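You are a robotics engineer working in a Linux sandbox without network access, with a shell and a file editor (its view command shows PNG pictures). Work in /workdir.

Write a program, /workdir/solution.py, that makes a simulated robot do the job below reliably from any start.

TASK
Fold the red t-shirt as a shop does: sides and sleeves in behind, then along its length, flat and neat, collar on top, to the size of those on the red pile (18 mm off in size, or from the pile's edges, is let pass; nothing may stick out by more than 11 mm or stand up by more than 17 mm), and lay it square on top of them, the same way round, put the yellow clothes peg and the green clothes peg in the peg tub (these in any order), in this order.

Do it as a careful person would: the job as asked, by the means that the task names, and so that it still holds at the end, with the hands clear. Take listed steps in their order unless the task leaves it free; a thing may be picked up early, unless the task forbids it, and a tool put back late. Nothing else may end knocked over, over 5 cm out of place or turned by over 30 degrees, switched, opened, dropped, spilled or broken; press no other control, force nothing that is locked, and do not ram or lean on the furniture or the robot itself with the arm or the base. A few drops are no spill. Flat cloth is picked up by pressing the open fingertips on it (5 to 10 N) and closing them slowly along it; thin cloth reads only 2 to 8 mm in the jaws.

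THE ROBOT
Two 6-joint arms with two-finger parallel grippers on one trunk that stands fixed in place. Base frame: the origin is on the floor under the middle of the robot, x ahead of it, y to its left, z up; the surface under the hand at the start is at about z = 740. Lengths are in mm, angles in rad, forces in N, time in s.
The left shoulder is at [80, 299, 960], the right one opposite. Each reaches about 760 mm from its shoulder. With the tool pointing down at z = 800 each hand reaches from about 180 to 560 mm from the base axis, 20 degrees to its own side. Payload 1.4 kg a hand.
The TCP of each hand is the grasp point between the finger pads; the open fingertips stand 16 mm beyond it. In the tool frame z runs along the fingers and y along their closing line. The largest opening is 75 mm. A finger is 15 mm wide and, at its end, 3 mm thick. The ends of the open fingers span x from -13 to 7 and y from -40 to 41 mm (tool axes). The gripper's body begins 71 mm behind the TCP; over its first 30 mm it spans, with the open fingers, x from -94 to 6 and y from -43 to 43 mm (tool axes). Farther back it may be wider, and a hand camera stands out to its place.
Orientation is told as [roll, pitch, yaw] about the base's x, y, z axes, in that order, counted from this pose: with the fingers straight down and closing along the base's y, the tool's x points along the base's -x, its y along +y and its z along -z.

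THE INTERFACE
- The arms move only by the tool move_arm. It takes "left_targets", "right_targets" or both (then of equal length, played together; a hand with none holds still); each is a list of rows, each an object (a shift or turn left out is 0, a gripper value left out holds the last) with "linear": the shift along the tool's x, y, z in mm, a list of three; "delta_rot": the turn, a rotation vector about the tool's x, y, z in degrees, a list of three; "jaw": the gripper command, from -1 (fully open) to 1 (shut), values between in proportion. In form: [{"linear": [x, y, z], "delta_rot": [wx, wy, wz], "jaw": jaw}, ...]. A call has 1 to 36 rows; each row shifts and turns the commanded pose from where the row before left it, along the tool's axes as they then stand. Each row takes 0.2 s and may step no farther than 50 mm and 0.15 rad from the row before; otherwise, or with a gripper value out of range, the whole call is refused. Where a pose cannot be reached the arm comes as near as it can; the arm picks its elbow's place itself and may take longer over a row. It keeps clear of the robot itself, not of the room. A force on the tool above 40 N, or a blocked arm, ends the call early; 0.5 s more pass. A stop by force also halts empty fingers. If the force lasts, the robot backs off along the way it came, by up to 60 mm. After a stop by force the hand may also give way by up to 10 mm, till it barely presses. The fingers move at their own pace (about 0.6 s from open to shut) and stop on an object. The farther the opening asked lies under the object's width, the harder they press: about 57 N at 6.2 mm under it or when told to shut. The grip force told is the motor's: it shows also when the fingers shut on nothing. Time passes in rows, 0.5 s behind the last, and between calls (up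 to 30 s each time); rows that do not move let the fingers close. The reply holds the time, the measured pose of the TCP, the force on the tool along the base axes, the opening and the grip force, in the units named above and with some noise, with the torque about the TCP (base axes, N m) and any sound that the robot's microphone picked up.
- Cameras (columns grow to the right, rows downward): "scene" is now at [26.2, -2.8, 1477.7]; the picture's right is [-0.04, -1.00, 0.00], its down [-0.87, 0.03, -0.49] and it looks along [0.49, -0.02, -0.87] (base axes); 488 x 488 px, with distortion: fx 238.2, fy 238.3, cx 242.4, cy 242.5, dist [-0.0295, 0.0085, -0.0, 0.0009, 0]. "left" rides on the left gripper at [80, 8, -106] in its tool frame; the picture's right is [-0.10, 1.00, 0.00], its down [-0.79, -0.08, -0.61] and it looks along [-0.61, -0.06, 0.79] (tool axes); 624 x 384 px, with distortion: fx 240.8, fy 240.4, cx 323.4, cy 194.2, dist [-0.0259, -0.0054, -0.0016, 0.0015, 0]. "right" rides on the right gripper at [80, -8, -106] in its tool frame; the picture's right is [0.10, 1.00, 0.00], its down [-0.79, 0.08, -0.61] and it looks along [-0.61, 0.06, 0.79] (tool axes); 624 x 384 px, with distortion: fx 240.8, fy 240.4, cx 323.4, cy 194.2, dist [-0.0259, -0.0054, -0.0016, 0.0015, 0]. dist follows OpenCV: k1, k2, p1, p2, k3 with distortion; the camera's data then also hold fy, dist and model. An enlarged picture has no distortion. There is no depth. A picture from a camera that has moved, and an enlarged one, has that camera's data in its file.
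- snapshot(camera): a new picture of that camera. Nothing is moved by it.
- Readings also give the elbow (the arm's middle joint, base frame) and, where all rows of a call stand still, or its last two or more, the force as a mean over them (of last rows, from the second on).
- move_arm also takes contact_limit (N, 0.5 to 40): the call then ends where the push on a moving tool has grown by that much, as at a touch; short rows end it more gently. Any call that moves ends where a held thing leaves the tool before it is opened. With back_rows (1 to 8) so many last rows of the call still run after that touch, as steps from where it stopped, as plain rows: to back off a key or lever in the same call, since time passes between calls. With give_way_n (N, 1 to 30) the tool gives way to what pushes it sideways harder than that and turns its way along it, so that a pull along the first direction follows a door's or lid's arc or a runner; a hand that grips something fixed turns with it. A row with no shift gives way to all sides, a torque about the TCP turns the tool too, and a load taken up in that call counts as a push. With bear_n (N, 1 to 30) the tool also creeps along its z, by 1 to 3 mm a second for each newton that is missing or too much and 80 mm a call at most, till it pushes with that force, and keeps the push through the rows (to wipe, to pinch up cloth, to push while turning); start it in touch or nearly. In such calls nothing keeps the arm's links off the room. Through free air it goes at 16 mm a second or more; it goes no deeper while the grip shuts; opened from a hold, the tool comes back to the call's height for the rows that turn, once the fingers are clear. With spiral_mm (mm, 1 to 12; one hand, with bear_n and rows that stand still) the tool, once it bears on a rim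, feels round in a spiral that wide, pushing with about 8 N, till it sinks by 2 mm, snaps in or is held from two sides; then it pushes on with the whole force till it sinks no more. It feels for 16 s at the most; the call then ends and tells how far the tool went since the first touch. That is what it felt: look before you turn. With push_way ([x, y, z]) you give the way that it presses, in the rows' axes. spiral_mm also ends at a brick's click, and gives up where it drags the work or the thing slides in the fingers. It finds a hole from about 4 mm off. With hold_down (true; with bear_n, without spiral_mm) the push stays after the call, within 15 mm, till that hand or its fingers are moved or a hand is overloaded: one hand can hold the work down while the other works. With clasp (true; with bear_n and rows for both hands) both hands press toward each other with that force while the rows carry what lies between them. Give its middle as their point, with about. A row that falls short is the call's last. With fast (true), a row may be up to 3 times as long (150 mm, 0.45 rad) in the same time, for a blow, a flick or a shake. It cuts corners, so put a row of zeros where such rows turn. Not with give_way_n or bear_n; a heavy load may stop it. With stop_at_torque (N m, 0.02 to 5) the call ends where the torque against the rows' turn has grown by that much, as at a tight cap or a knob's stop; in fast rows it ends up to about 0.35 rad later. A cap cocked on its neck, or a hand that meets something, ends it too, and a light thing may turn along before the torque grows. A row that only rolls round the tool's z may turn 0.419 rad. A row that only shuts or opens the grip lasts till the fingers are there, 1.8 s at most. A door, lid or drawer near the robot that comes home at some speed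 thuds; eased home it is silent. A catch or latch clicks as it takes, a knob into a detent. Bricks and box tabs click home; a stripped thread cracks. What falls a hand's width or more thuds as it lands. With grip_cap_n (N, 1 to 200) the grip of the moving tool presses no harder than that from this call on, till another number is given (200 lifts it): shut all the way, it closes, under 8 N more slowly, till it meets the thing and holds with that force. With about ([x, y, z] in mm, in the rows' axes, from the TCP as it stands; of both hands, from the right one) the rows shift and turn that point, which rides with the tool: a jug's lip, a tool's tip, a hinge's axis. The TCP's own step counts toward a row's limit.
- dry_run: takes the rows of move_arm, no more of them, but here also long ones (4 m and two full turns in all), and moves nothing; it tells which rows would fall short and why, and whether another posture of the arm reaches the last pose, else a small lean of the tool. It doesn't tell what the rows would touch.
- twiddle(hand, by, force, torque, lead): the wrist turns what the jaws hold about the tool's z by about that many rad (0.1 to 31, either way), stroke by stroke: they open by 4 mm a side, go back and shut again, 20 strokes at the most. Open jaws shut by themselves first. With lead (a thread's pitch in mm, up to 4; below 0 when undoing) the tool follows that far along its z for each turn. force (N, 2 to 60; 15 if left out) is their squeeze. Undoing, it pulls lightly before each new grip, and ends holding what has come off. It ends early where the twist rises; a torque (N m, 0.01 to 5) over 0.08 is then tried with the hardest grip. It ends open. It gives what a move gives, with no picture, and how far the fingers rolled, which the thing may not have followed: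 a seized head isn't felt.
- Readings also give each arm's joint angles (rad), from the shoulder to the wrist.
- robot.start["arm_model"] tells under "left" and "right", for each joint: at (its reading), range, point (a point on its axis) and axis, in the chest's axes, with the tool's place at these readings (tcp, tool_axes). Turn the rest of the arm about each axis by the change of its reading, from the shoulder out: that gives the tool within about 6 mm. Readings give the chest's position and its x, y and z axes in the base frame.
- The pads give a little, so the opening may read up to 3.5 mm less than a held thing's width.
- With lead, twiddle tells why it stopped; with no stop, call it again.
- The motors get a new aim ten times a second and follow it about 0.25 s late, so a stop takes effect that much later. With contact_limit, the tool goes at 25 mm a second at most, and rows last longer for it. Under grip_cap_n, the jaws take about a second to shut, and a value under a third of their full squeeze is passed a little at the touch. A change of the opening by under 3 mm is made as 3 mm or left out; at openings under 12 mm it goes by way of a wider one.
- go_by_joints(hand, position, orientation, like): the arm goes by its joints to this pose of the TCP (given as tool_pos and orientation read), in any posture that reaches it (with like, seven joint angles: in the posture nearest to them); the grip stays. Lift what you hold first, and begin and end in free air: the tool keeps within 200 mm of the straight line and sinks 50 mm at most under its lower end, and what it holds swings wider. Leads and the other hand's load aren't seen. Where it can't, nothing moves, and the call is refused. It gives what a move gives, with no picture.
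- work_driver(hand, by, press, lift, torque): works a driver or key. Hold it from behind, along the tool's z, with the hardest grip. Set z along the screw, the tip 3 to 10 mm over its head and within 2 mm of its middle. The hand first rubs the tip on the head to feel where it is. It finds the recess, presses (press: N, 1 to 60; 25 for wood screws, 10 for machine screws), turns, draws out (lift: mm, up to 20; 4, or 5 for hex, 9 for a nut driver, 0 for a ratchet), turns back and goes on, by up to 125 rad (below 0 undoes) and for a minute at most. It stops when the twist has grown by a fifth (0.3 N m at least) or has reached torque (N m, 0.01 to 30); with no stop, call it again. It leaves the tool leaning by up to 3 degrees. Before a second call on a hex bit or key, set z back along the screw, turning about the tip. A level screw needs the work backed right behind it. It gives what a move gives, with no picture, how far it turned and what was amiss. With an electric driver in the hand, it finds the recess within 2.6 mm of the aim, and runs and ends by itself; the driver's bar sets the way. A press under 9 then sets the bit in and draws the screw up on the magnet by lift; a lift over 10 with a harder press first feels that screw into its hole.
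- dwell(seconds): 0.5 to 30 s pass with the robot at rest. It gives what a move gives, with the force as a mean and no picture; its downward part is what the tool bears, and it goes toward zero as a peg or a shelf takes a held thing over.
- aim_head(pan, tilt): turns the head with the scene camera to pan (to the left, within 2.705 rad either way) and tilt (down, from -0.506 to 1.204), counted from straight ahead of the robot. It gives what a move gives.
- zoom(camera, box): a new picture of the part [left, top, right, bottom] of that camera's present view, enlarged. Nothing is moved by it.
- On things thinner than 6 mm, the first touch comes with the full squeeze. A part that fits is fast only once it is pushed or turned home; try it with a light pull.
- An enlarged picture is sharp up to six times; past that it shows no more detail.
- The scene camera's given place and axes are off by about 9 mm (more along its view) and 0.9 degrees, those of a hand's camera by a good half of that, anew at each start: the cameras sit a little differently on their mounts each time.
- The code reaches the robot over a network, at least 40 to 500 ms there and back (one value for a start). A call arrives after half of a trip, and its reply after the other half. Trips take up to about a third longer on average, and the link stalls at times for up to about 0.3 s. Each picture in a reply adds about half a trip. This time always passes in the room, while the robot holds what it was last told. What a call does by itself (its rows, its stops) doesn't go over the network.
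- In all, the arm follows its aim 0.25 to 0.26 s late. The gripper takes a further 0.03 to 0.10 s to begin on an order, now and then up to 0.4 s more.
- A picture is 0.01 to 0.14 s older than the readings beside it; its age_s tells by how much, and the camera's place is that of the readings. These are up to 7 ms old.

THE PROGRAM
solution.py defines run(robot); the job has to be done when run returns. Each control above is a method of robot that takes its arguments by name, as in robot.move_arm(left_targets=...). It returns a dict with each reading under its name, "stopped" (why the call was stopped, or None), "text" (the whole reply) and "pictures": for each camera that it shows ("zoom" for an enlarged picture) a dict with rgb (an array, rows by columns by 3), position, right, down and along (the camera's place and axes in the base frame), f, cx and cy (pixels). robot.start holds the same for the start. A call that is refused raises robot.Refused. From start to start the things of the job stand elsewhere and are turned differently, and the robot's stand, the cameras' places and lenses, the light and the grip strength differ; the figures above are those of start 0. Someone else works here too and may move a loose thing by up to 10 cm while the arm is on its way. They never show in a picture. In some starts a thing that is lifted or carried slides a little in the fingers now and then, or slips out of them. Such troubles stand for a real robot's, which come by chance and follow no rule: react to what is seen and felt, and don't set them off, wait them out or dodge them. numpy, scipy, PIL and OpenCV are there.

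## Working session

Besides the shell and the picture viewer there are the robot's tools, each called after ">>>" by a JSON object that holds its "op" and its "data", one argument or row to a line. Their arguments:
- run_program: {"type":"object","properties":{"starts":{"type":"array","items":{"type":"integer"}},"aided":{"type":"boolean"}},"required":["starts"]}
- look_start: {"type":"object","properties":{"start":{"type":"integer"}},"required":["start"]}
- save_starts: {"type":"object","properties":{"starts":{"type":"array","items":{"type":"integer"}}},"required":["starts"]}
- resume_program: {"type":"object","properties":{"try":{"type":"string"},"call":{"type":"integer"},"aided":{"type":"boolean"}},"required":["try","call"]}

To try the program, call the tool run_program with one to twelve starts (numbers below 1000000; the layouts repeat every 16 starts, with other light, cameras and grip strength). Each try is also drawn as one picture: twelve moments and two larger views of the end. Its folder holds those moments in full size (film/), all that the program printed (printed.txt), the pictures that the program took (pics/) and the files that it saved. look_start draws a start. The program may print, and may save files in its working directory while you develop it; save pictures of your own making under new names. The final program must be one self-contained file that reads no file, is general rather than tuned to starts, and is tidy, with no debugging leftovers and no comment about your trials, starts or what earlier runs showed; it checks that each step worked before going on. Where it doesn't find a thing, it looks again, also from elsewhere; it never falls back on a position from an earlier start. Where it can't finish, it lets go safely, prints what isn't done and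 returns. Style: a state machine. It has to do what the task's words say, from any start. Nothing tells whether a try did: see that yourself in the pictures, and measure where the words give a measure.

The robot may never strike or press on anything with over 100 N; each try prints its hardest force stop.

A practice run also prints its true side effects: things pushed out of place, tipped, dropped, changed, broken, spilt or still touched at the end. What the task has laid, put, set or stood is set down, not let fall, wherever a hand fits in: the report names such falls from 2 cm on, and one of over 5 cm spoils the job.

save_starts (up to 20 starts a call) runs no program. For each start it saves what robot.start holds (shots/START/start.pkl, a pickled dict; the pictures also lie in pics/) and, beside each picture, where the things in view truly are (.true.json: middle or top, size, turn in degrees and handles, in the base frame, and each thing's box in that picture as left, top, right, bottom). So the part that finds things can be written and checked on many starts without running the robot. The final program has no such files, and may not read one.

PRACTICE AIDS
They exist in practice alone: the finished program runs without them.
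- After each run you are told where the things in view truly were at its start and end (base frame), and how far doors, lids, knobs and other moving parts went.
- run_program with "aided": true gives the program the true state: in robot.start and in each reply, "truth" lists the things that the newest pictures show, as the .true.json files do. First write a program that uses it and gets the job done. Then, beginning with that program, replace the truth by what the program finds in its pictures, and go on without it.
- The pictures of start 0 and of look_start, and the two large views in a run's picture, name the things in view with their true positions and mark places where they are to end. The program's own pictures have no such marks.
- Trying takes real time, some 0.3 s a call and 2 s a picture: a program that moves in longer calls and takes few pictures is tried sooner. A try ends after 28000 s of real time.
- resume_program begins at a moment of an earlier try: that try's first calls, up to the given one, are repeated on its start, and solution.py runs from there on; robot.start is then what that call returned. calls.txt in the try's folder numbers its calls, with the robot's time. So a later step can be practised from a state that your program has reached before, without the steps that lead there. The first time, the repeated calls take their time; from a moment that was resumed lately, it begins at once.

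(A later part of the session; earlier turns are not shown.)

```bash
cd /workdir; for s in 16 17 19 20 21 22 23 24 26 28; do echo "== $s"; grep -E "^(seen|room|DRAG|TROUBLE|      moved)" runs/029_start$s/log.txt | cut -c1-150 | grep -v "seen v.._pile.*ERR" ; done
```

```text
== 16
seen v01_spread_shirt scene [ 226. -112.] 0.0 
seen v03_tub scene None 
seen v04_tub hand [455.8 274.4] 87.5 ERR [-4.   3.1] -0.3
seen v05_green_peg scene [354.6 211.5] -69.1 ERR [-2.   1.2] -0.0
seen v06_yellow_peg scene [326.3 349.2] -19.2 ERR [-1.6 -1.5] 0.9
room 60
DRAG 9 18 70 d 60 slip [  2.5 -10.   -1. ] off [-8.6  3.9] -1.5
DRAG 9 18 70 d 60 slip [-0.  1.  1.] off [ 15.6 -16.2] -0.9
DRAG 15 18 70 d 60 slip [0.4 1.  0. ] off [-31.6  25.6] 0.8
DRAG 15 18 70 d 60 slip [-0.7 -0.   0. ] off [ 32.2 -28.7] -0.3
DRAG 9 40 70 d 60 slip [-0.3  0.   0. ] off [-28.9  16.6] 0.9
DRAG 9 40 70 d 60 slip [-0.5  1.9  0. ] off [ 23.  -19.7] -1.3
seen v13_tub scene None 
seen v14_tub hand [455.1 275.4] 88.0 ERR [-5.   2.4] 0.1
seen v15_green_peg scene [354.6 211.5] -69.2 ERR [-2.   1.2] -0.0
seen v16_yellow_peg scene [326.5 350.2] -19.2 ERR [-1.5 -2.5] 0.9
seen v17_green_peg hand [359.3 210.5] -68.9 ERR [0.6 5.3] 0.2
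      moved green clothes peg [338.0, 225.0, 748.0] [345.0, 222.0, 803.0] -67.0 2
      moved green clothes peg [345.0, 222.0, 803.0] [453.0, 290.0, 802.0] -89.0 1
seen v18_tub hand [455.2 275.6] 87.7 ERR [-5.2  2.5] -0.2
      moved green clothes peg [453.0, 290.0, 802.0] [451.0, 290.0, 754.0] -90.0 0
seen v19_green_peg hand [470.2 270.2] 87.8 ERR [-0.4  1.8] -0.1
seen v20_yellow_peg hand [333.2 354.3] -19.7 ERR [-6.3 -8.6] 0.4
      moved yellow clothes peg [304.0, 362.0, 748.0] [311.0, 365.0, 805.0] 161.0 1
      moved yellow clothes peg [311.0, 365.0, 805.0] [417.0, 297.0, 802.0] 89.0 0
seen v21_tub hand [454.  274.5] 87.7 ERR [-4.   1.4] -0.2
      moved yellow clothes peg [417.0, 297.0, 802.0] [416.0, 297.0, 752.0] 89.0 0
seen v22_yellow_peg hand [431.2 276.2] 86.3 ERR [-2.1  1.4] -0.5
== 17
seen v01_spread_shirt scene [ 178.6 -201.4] 4.0 
seen v03_tub scene None 
seen v04_tub hand [427.8 199. ] 90.0 ERR [-4.3  2.3] -0.9
seen v05_green_peg scene [231.3 131.8] -55.5 ERR [ 0.8 -2.7] -0.4
seen v06_yellow_peg scene [337.8 151.5] 70.7 ERR [-3.5  0.4] -1.2
room 35
seen v07_tub scene None 
seen v08_tub hand [429.2 199. ] 90.0 ERR [-4.2  3.8] -0.9
seen v09_green_peg scene [231.3 131.8] -55.6 ERR [ 0.8 -2.7] -0.5
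seen v10_yellow_peg scene [337.4 151.7] 70.7 ERR [-3.6  0. ] -1.2
seen v11_green_peg hand [231.4 129. ] -55.7 ERR [-1.5 -1.2] -0.6
      moved green clothes peg [239.0, 128.0, 748.0] [266.0, 133.0, 748.0] 170.0 180
TROUBLE put_pegs stopped in row 5 (left hand): the held thing left the tool; the commanded pose is now the measured one
      moved green clothes peg [266.0, 133.0, 748.0] [281.0, 147.0, 748.0] 170.0 179
seen v12_tub scene [427.8 196.8] 90.0 ERR [-2.   2.2] -0.9
seen v13_green_peg scene [274.7 149. ] -9.1 ERR [-2.5 -0.1] 0.0
seen v14_yellow_peg scene [336.7 152.1] 70.6 ERR [-3.7 -0.7] -1.3
seen v15_green_peg hand [278.2 151.8] -9.4 ERR [-5.5 -3.4] -0.3
      moved green clothes peg [281.0, 148.0, 748.0] [284.0, 147.0, 802.0] 170.0 179
      moved green clothes peg [284.0, 147.0, 802.0] [455.0, 192.0, 803.0] 90.0 180
seen v16_tub hand [425.2 200.5] 90.0 ERR [-5.8 -0.2] -0.9
      moved green clothes peg [455.0, 192.0, 803.0] [450.0, 195.0, 753.0] 90.0 180
seen v17_green_peg hand [440.2 201.2] -89.9 ERR [1.3 0.2] -0.8
seen v18_yellow_peg hand [334.5 146.5] 71.3 ERR [ 2.3 -1.1] -0.6
      moved yellow clothes peg [345.0, 145.0, 748.0] [341.0, 147.0, 748.0] -110.0 2
      moved yellow clothes peg [341.0, 147.0, 748.0] [346.0, 143.0, 802.0] -110.0 1
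      moved yellow clothes peg [346.0, 143.0, 802.0] [421.0, 198.0, 806.0] -91.0 1
seen v19_tub hand [424.5 196.7] 90.0 ERR [-2.1 -1. ] -0.9
      moved yellow clothes peg [421.0, 198.0, 806.0] [417.0, 194.0, 753.0] -91.0 1
seen v20_yellow_peg hand [405.8 196. ] 89.1 ERR [ 2.4 -0.7] -0.8
== 19
seen v01_spread_shirt scene [ 256. -238.] 0.0 
seen v03_tub scene [490.8 142.8] 90.0 ERR [-0.7  1.6] -0.6
seen v04_green_peg scene [351.  46.] 1.8 ERR [-4.  -2.2] -0.8
seen v05_yellow_peg scene [339.1 139.8] -80.6 ERR [-2.3  0.2] -0.1
room 35
seen v06_tub scene [490.8 142.8] 90.0 ERR [-0.7  1.6] -0.6
seen v07_green_peg scene [351.  46.] 1.9 ERR [-4.  -2.2] -0.7
seen v08_yellow_peg scene [340.6 139.7] -80.9 ERR [-1.9  1.7] -0.4
seen v09_green_peg hand [356.2  49. ] 3.1 ERR [-9.3 -5. ] 0.6
      moved green clothes peg [342.0, 47.0, 748.0] [346.0, 44.0, 805.0] -174.0 1
      moved green clothes peg [346.0, 44.0, 805.0] [501.0, 145.0, 801.0] 93.0 0
seen v10_tub hand [492.  146.5] 90.0 ERR [-4.5  2.9] -0.6
      moved green clothes peg [501.0, 145.0, 801.0] [500.0, 146.0, 752.0] 93.0 0
seen v11_green_peg hand [507.  146.5] -86.1 ERR [-1.8 -2.8] 0.4
seen v12_yellow_peg hand [342.9 135.8] -79.9 ERR [2.3 3.4] 0.5
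      moved yellow clothes peg [333.0, 136.0, 748.0] [338.0, 133.0, 806.0] -80.0 1
      moved yellow clothes peg [338.0, 133.0, 806.0] [470.0, 145.0, 802.0] -90.0 1
seen v13_tub hand [491.2 142.8] 90.0 ERR [-0.7  2.1] -0.6
      moved yellow clothes peg [470.0, 145.0, 802.0] [467.0, 141.0, 754.0] -90.0 0
seen v14_yellow_peg hand [473.2 141.2] 89.8 ERR [1.6 1.1] 0.2
== 20
seen v01_spread_shirt scene [ 244. -286.] 0.0 
seen v03_tub scene [492.9  85.2] 88.7 ERR [-3.3  2.3] 0.0
seen v04_green_peg scene [315.8  54.4] 32.1 ERR [-3.3 -3.1] -0.6
seen v05_yellow_peg scene [330.7 143. ] -78.4 ERR [-2.8  2.5] -0.0
room 95
DRAG 15 18 70 d 95 slip [  1.8 -12.    1. ] off [-21.3  39.3] -2.0
DRAG 15 18 70 d 95 slip [-0.4  1.  -1. ] off [ 14.7 -28.7] -0.0
DRAG 9 18 30 d 95 slip [ 1.7 -5.9 -0. ] off [-11.9  25.7] -0.0
seen v09_pile scene None  [([376.0, -740.0], -92.0), ([376.0, -768.0], -95.0)]
DRAG 9 18 30 d 95 slip [ 0.5 -1.   0. ] off [ -1. -24.] -0.9
DRAG 9 18 70 d 95 slip [0.5 0.  1. ] off [-6.1 28.8] -1.6
DRAG 9 18 70 d 95 slip [-0.5 -0.  -1. ] off [  5.  -15.4] -0.1
seen v13_tub scene [492.9  85.2] 88.7 ERR [-3.3  2.3] 0.0
seen v14_green_peg scene [315.9  54.4] 32.2 ERR [-3.3 -3. ] -0.5
seen v15_yellow_peg scene [331.1 142.9] -78.3 ERR [-2.7  2.8] 0.1
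seen v16_green_peg hand [317.1  59.2] 32.3 ERR [-7.  -6.4] -0.3
      moved green clothes peg [310.0, 54.0, 748.0] [307.0, 58.0, 748.0] -143.0 0
      moved green clothes peg [307.0, 58.0, 748.0] [312.0, 55.0, 805.0] -143.0 1
      moved green clothes peg [312.0, 55.0, 805.0] [503.0, 94.0, 801.0] 94.0 1
seen v17_tub hand [490.1  84.7] 88.6 ERR [-2.8 -0.5] -0.1
      moved green clothes peg [503.0, 94.0, 801.0] [499.0, 97.0, 753.0] 94.0 2
seen v18_green_peg hand [504.   87.2] -87.7 ERR [-1.3  0.7] 0.7
seen v19_yellow_peg hand [325.6 137.9] -78.4 ERR [ 1.2 -3.6] -0.0
      moved yellow clothes peg [320.0, 143.0, 748.0] [325.0, 139.0, 804.0] -77.0 1
      moved yellow clothes peg [325.0, 139.0, 804.0] [469.0, 89.0, 803.0] -90.0 1
seen v20_tub hand [488.2  86.6] 88.5 ERR [-4.6 -2.4] -0.1
      moved yellow clothes peg [469.0, 89.0, 803.0] [465.0, 92.0, 752.0] -90.0 0
seen v21_yellow_peg hand [468.8  82.8] 88.8 ERR [ 1.7 -1.8] 0.1
== 21
seen v01_spread_shirt scene [ 268. -286.] 0.0 
seen v03_tub scene [553.7  85.7] 90.0 ERR [-2.6  2. ] 0.3
seen v04_green_peg scene [409.2   7.9] -72.2 ERR [ 1.2 -2.4] 0.1
seen v05_yellow_peg scene [353.9 166.5] 66.1 ERR [-3.6 -1.9] -0.6
room 35
seen v06_tub scene [553.7  85.7] 90.0 ERR [-2.6  2. ] 0.3
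seen v07_green_peg scene [409.2   7.9] -72.5 ERR [ 1.2 -2.4] -0.1
seen v08_yellow_peg scene [353.9 166.5] 65.9 ERR [-3.6 -1.9] -0.7
seen v09_green_peg hand [408.5   7.7] -71.8 ERR [ 1.1 -1.7] 0.5
      moved green clothes peg [390.0, 12.0, 748.0] [394.0, 8.0, 806.0] 107.0 1
      moved green clothes peg [394.0, 8.0, 806.0] [549.0, 90.0, 798.0] -91.0 3
seen v10_tub hand [553.5  91. ] 90.0 ERR [-7.8  1.8] 0.3
      moved green clothes peg [549.0, 90.0, 798.0] [547.0, 91.0, 752.0] -90.0 1
      moved peg tub [535.0, 90.0, 760.0] [531.0, 89.0, 760.0] -90.0 0
seen v11_green_peg hand [564.8  99.2] 88.2 ERR [-16.2   2.7] -0.5
seen v12_yellow_peg hand [350.2 163.2] 67.7 ERR [ 0.9 -4. ] 1.1
      moved yellow clothes peg [337.0, 168.0, 748.0] [320.0, 106.0, 748.0] -112.0 0
TROUBLE put_pegs the yellow peg is not in the fingers
seen v13_tub scene [549.2  84.2] 90.0 ERR [-2.   0.5] 0.3
seen v14_green_peg scene [567.8  87.7] 88.0 ERR [-4.7  6. ] -0.6
seen v15_yellow_peg scene [337.1 104.5] 67.7 ERR [-3.8 -1.3] 0.0
seen v16_yellow_peg hand [336.9  99.7] 68.4 ERR [0.7 0.4] 0.8
      moved yellow clothes peg [318.0, 107.0, 748.0] [322.0, 103.0, 803.0] -111.0 1
      moved yellow clothes peg [322.0, 103.0, 803.0] [519.0, 85.0, 805.0] -90.0 5
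seen v17_tub hand [549.  85.] 90.0 ERR [-2.8  0.3] 0.3
      moved yellow clothes peg [519.0, 85.0, 805.0] [511.0, 90.0, 753.0] -89.0 2
seen v18_yellow_peg hand [528.   81.2] 89.0 ERR [2.1 1.3] -0.6
== 22
seen v01_spread_shirt scene [ 208. -250.] 0.0 
seen v03_tub scene [427.7 138.2] 90.0 ERR [-2.1 -1.3] 0.1
seen v04_green_peg scene [274.5  70.8] 3.1 ERR [-0.4  0.3] -0.8
seen v05_yellow_peg scene [216. 217.] -0.1 ERR [4.7 3.5] 1.0
room 5
seen v06_tub scene [427.7 138.2] 90.0 ERR [-2.1 -1.3] 0.1
seen v07_green_peg scene [274.5  70.8] 3.1 ERR [-0.4  0.3] -0.8
seen v08_yellow_peg scene [215.2 217. ] -0.1 ERR [3.9 3.5] 1.0
seen v09_green_peg hand [281.2  72.2] 4.1 ERR [6.4 1.4] 0.2
      moved green clothes peg [281.0, 76.0, 748.0] [289.0, 71.0, 806.0] 2.0 1
      moved green clothes peg [289.0, 71.0, 806.0] [450.0, 137.0, 802.0] -91.0 0
seen v10_tub hand [430.5 142.8] 90.0 ERR [-6.6  1.4] 0.1
      moved green clothes peg [450.0, 137.0, 802.0] [448.0, 142.0, 754.0] -91.0 1
seen v11_green_peg hand [443.2 141.2] 88.1 ERR [-2.2  2.1] -0.8
seen v12_yellow_peg hand [219.8 219.2] -0.8 ERR [8.4 5.8] 0.3
      moved yellow clothes peg [217.0, 219.0, 748.0] [222.0, 218.0, 802.0] -1.0 1
      moved yellow clothes peg [222.0, 218.0, 802.0] [419.0, 151.0, 802.0] -89.0 0
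seen v13_tub hand [429.8 140.5] 90.0 ERR [-4.4  0.7] 0.1
      moved yellow clothes peg [419.0, 151.0, 802.0] [416.0, 153.0, 752.0] -89.0 1
seen v14_yellow_peg hand [411. 148.] -89.6 ERR [1.2 0.9] -0.5
== 23
seen v01_spread_shirt scene [ 202. -202.] 0.0 
seen v03_tub scene None 
seen v04_tub hand [430.8 199. ] 90.0 ERR [-5.3  3.8] -1.0
seen v05_green_peg scene [345.8  50.9] 40.3 ERR [-4.  -2.7] 0.4
seen v06_yellow_peg scene [274.8 244.9] -5.7 ERR [-1.4 -1.9] 0.3
room 50
seen v07_tub scene None 
seen v08_tub hand [430.7 199. ] 90.0 ERR [-5.3  3.8] -1.0
seen v09_green_peg scene [346.2  51.2] 40.3 ERR [-4.4 -2.7] 0.3
seen v10_yellow_peg scene [274.8 245.6] -5.7 ERR [-1.3 -2.7] 0.3
seen v11_green_peg hand [347.6  56.4] 40.9 ERR [-8.8 -5.8] 0.9
      moved green clothes peg [350.0, 44.0, 748.0] [347.0, 48.0, 748.0] -137.0 1
      moved green clothes peg [347.0, 48.0, 748.0] [350.0, 46.0, 805.0] -137.0 0
      moved green clothes peg [350.0, 46.0, 805.0] [453.0, 194.0, 804.0] 93.0 0
seen v12_tub hand [427.5 199. ] 90.0 ERR [-5.3  0.5] -1.0
      moved green clothes peg [453.0, 194.0, 804.0] [451.0, 195.0, 755.0] 93.0 0
seen v13_green_peg hand [445.5 198.2] -85.7 ERR [-0.9 -2.5] 0.4
seen v14_yellow_peg hand [280.7 249.8] -6.6 ERR [-6.7 -7.5] -0.5
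      moved yellow clothes peg [282.0, 243.0, 748.0] [288.0, 243.0, 802.0] 175.0 1
      moved yellow clothes peg [288.0, 243.0, 802.0] [416.0, 196.0, 803.0] 92.0 0
seen v15_tub hand [426.8 197.5] 90.0 ERR [-3.8 -0.3] -1.0
      moved yellow clothes peg [416.0, 196.0, 803.0] [415.0, 196.0, 754.0] 92.0 1
seen v16_yellow_peg hand [406.5 198.2] -87.0 ERR [-1.1 -0.5] 0.1
== 24
seen v01_spread_shirt scene [238. -88.] 0.0 
seen v03_tub scene None 
seen v04_tub hand [484.8 289. ] 90.0 ERR [-0.9  3.4] -0.1
seen v05_green_peg scene [264.5 124.1] -12.3 ERR [-2.4 -1.9] -0.4
seen v06_yellow_peg scene [359.6 313.5] 3.8 ERR [1.3 1.6] 0.7
room 5
seen v07_tub scene None 
seen v08_tub hand [483.2 290.5] 90.0 ERR [-2.4  1.9] -0.1
seen v09_green_peg scene [264.6 124. ] -12.2 ERR [-2.6 -1.9] -0.3
seen v10_yellow_peg scene [359.6 313.5] 3.9 ERR [1.3 1.6] 0.8
seen v11_green_peg hand [267.5 125.6] -12.4 ERR [-5.1 -4.1] -0.5
      moved green clothes peg [265.0, 126.0, 748.0] [270.0, 123.0, 801.0] 168.0 1
      moved green clothes peg [270.0, 123.0, 801.0] [502.0, 288.0, 800.0] 91.0 2
seen v12_tub hand [482.2 291.2] 90.0 ERR [-3.1  0.9] -0.1
      moved green clothes peg [502.0, 288.0, 800.0] [498.0, 289.0, 752.0] 91.0 1
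seen v13_green_peg hand [495. 286.] -89.6 ERR [-1.1 -0.6] -0.7
seen v14_yellow_peg hand [363.8 315.2] 3.0 ERR [5.6 3.1] -0.1
      moved yellow clothes peg [362.0, 314.0, 748.0] [374.0, 384.0, 748.0] -1.0 0
TROUBLE put_pegs the yellow peg is not in the fingers
seen v15_tub scene None 
seen v16_tub hand [483.2 289. ] 90.0 ERR [-0.9  1.9] -0.1
seen v17_green_peg scene [500.2 292.2] -89.4 ERR [ 5.  -5.9] -0.5
seen v18_yellow_peg scene [372.  383.5] 0.3 ERR [1.8 1.6] 1.2
seen v19_yellow_peg hand [375.8 387.2] -1.3 ERR [5.5 5.4] -0.4
      moved yellow clothes peg [374.0, 384.0, 748.0] [379.0, 386.0, 803.0] -1.0 1
      moved yellow clothes peg [379.0, 386.0, 803.0] [468.0, 288.0, 800.0] -90.0 1
seen v20_tub hand [480.7 291.2] 90.0 ERR [-3.1 -0.6] -0.1
      moved yellow clothes peg [468.0, 288.0, 800.0] [463.0, 289.0, 752.0] -90.0 1
seen v21_yellow_peg hand [459.  285.2] 88.0 ERR [1.8 0.6] -1.1
== 26
seen v01_spread_shirt scene [ 190. -232.] 0.0 
seen v03_tub scene [438.7 154.9] 91.5 ERR [-4.9 -0.3] -0.0
seen v04_green_peg scene [305.5  85.5] -12.9 ERR [-2.4  3.7] 0.5
seen v05_yellow_peg scene [239.5 185.5] 35.1 ERR [-1.1  6.6] 0.5
room 60
DRAG 15 18 70 d 60 slip [-10.1 -40.7   1. ] off [-1.2 10.2] -1.8
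DRAG 15 18 70 d 60 slip [0.3 4.  1. ] off [ 16.8 -42.5] 0.0
DRAG 9 18 30 d 60 slip [-0.3 -4.  -1. ] off [-4.9 12.7] -1.6
DRAG 9 18 30 d 60 slip [ 0.2 -0.1  1. ] off [ 14.3 -36.6] -0.5
DRAG 9 18 70 d 60 slip [ 0.3 -6.2  0. ] off [-3.7  7.6] -1.4
DRAG 9 18 70 d 60 slip [ 0.1 -0.1 -0. ] off [ 13.1 -30.9] -0.4
seen v12_tub scene [438.7 154.9] 91.5 ERR [-4.9 -0.3] -0.1
seen v13_green_peg scene [305.5  85.5] -12.9 ERR [-2.4  3.7] 0.5
seen v14_yellow_peg scene [239.5 185.5] 35.0 ERR [-1.1  6.6] 0.4
seen v15_green_peg hand [314.4  82. ] -13.3 ERR [7.1 2.3] 0.1
      moved green clothes peg [301.0, 76.0, 748.0] [307.0, 74.0, 804.0] -15.0 1
      moved green clothes peg [307.0, 74.0, 804.0] [448.0, 145.0, 805.0] -90.0 0
seen v16_tub hand None 
seen v17_tub scene [436.8 154.8] 90.0 ERR [-4.8 -2.3] -1.6
      moved green clothes peg [448.0, 145.0, 805.0] [445.0, 147.0, 754.0] -91.0 1
seen v18_green_peg hand [447.8 155.5] 89.7 ERR [1.8 0.8] -0.9
seen v19_yellow_peg hand [250.5 184.7] 34.9 ERR [ 7.5 -0.2] 0.3
      moved yellow clothes peg [241.0, 176.0, 748.0] [233.0, 230.0, 748.0] 32.0 0
TROUBLE put_pegs the yellow peg is not in the fingers
seen v20_tub scene [438.7 154.9] 91.4 ERR [-4.9 -0.4] -0.2
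seen v21_green_peg scene [451.5 163.8] -89.9 ERR [-6.4  4.6] -0.5
seen v22_yellow_peg scene [231.8 238. ] 34.5 ERR [-0.5  4.6] 1.0
seen v23_yellow_peg hand [240.3 242.1] 33.9 ERR [8.9 3.4] 0.3
      moved yellow clothes peg [233.0, 230.0, 748.0] [230.0, 234.0, 748.0] 34.0 0
      moved yellow clothes peg [230.0, 234.0, 748.0] [237.0, 234.0, 802.0] 34.0 1
      moved yellow clothes peg [237.0, 234.0, 802.0] [416.0, 145.0, 802.0] -88.0 0
seen v24_tub hand [440.2 154.1] 91.3 ERR [-4.1  1.1] -0.3
      moved yellow clothes peg [416.0, 145.0, 802.0] [414.0, 146.0, 752.0] -89.0 1
seen v25_yellow_peg hand [417.  156.2] -87.6 ERR [-0.8 -1. ] -0.2
== 28
seen v01_spread_shirt scene [ 286. -208.] 0.0 
seen v03_tub scene None 
seen v04_tub hand [484.3 238.9] 58.0 ERR [ 6.2 -2.3] -0.5
seen v05_green_peg scene [441.8  43. ] -0.8 ERR [-3.5 -1.4] -0.3
seen v06_yellow_peg scene [295.2 239.4] -66.6 ERR [ 0.1 -3.6] -0.1
room 10
seen v07_tub scene [480.  235.4] 58.3 ERR [ 0.9 -0.5] -0.2
seen v08_green_peg scene [441.8  43. ] -0.8 ERR [-3.5 -1.4] -0.3
seen v09_yellow_peg scene [292.8 238.2] -66.7 ERR [-0.  -0.9] -0.2
seen v10_green_peg hand [446.2  45.2] -0.8 ERR [-8.  -3.7] -0.3
      moved green clothes peg [440.0, 34.0, 748.0] [443.0, 33.0, 805.0] 178.0 1
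      moved green clothes peg [443.0, 33.0, 805.0] [498.0, 214.0, 802.0] -123.0 0
seen v11_tub hand [481.5 241.7] 58.0 ERR [7.2 1.6] -0.5
      moved green clothes peg [498.0, 214.0, 802.0] [497.0, 214.0, 753.0] -124.0 0
seen v12_green_peg hand [496.2 236.2] 57.7 ERR [-14.2  -2.2] 0.1
seen v13_yellow_peg hand [297.5 237. ] -66.6 ERR [-3.  -4.8] -0.1
      moved yellow clothes peg [298.0, 233.0, 748.0] [304.0, 230.0, 801.0] 111.0 1
      moved yellow clothes peg [304.0, 230.0, 801.0] [472.0, 238.0, 805.0] -126.0 0
seen v14_tub hand [479.3 241.3] 58.4 ERR [5.6 3.3] -0.1
      moved yellow clothes peg [472.0, 238.0, 805.0] [468.0, 238.0, 755.0] -125.0 1
seen v15_yellow_peg hand [466.7 259.6] 56.2 ERR [-13.8  -3.3] -0.3
```

```bash
cd /workdir; ls; ls dev; wc -l dev/f*.py dev/o_*.py
```

```text
dev
pics
runs
shots
solution.py
start0
build.py
cal.py
cal2.pkl
cal2.py
cal3.py
cal4.py
clear.py
clear2.py
devlog.py
e1.py
e10.py
e11.py
e12.py
e13.py
e14.py
e15.py
e2.py
e3.py
e4.py
e5.py
e6.py
e7.py
e8.py
e9.py
f1_core.py
f2_see.py
f3_hands.py
f4_job.py
fake.py
kin.py
layouts.py
lib0.py
lib1.py
m2.py
mk.py
mont.py
o_base.py
o_dry.py
o_plain.py
old
onpile.py
p1_core.py
p2_cloth.py
rect.py
t_cal.py
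t_fake.py
t_ik.py
t_pile.py
t_probe.py
t_reach.py
t_see.py
t_sh.py
tmpl.py
tops.py
  698 dev/f1_core.py
  191 dev/f2_see.py
  158 dev/f3_hands.py
  460 dev/f4_job.py
   26 dev/fake.py
  104 dev/o_base.py
   21 dev/o_dry.py
    1 dev/o_plain.py
 1659 total
```

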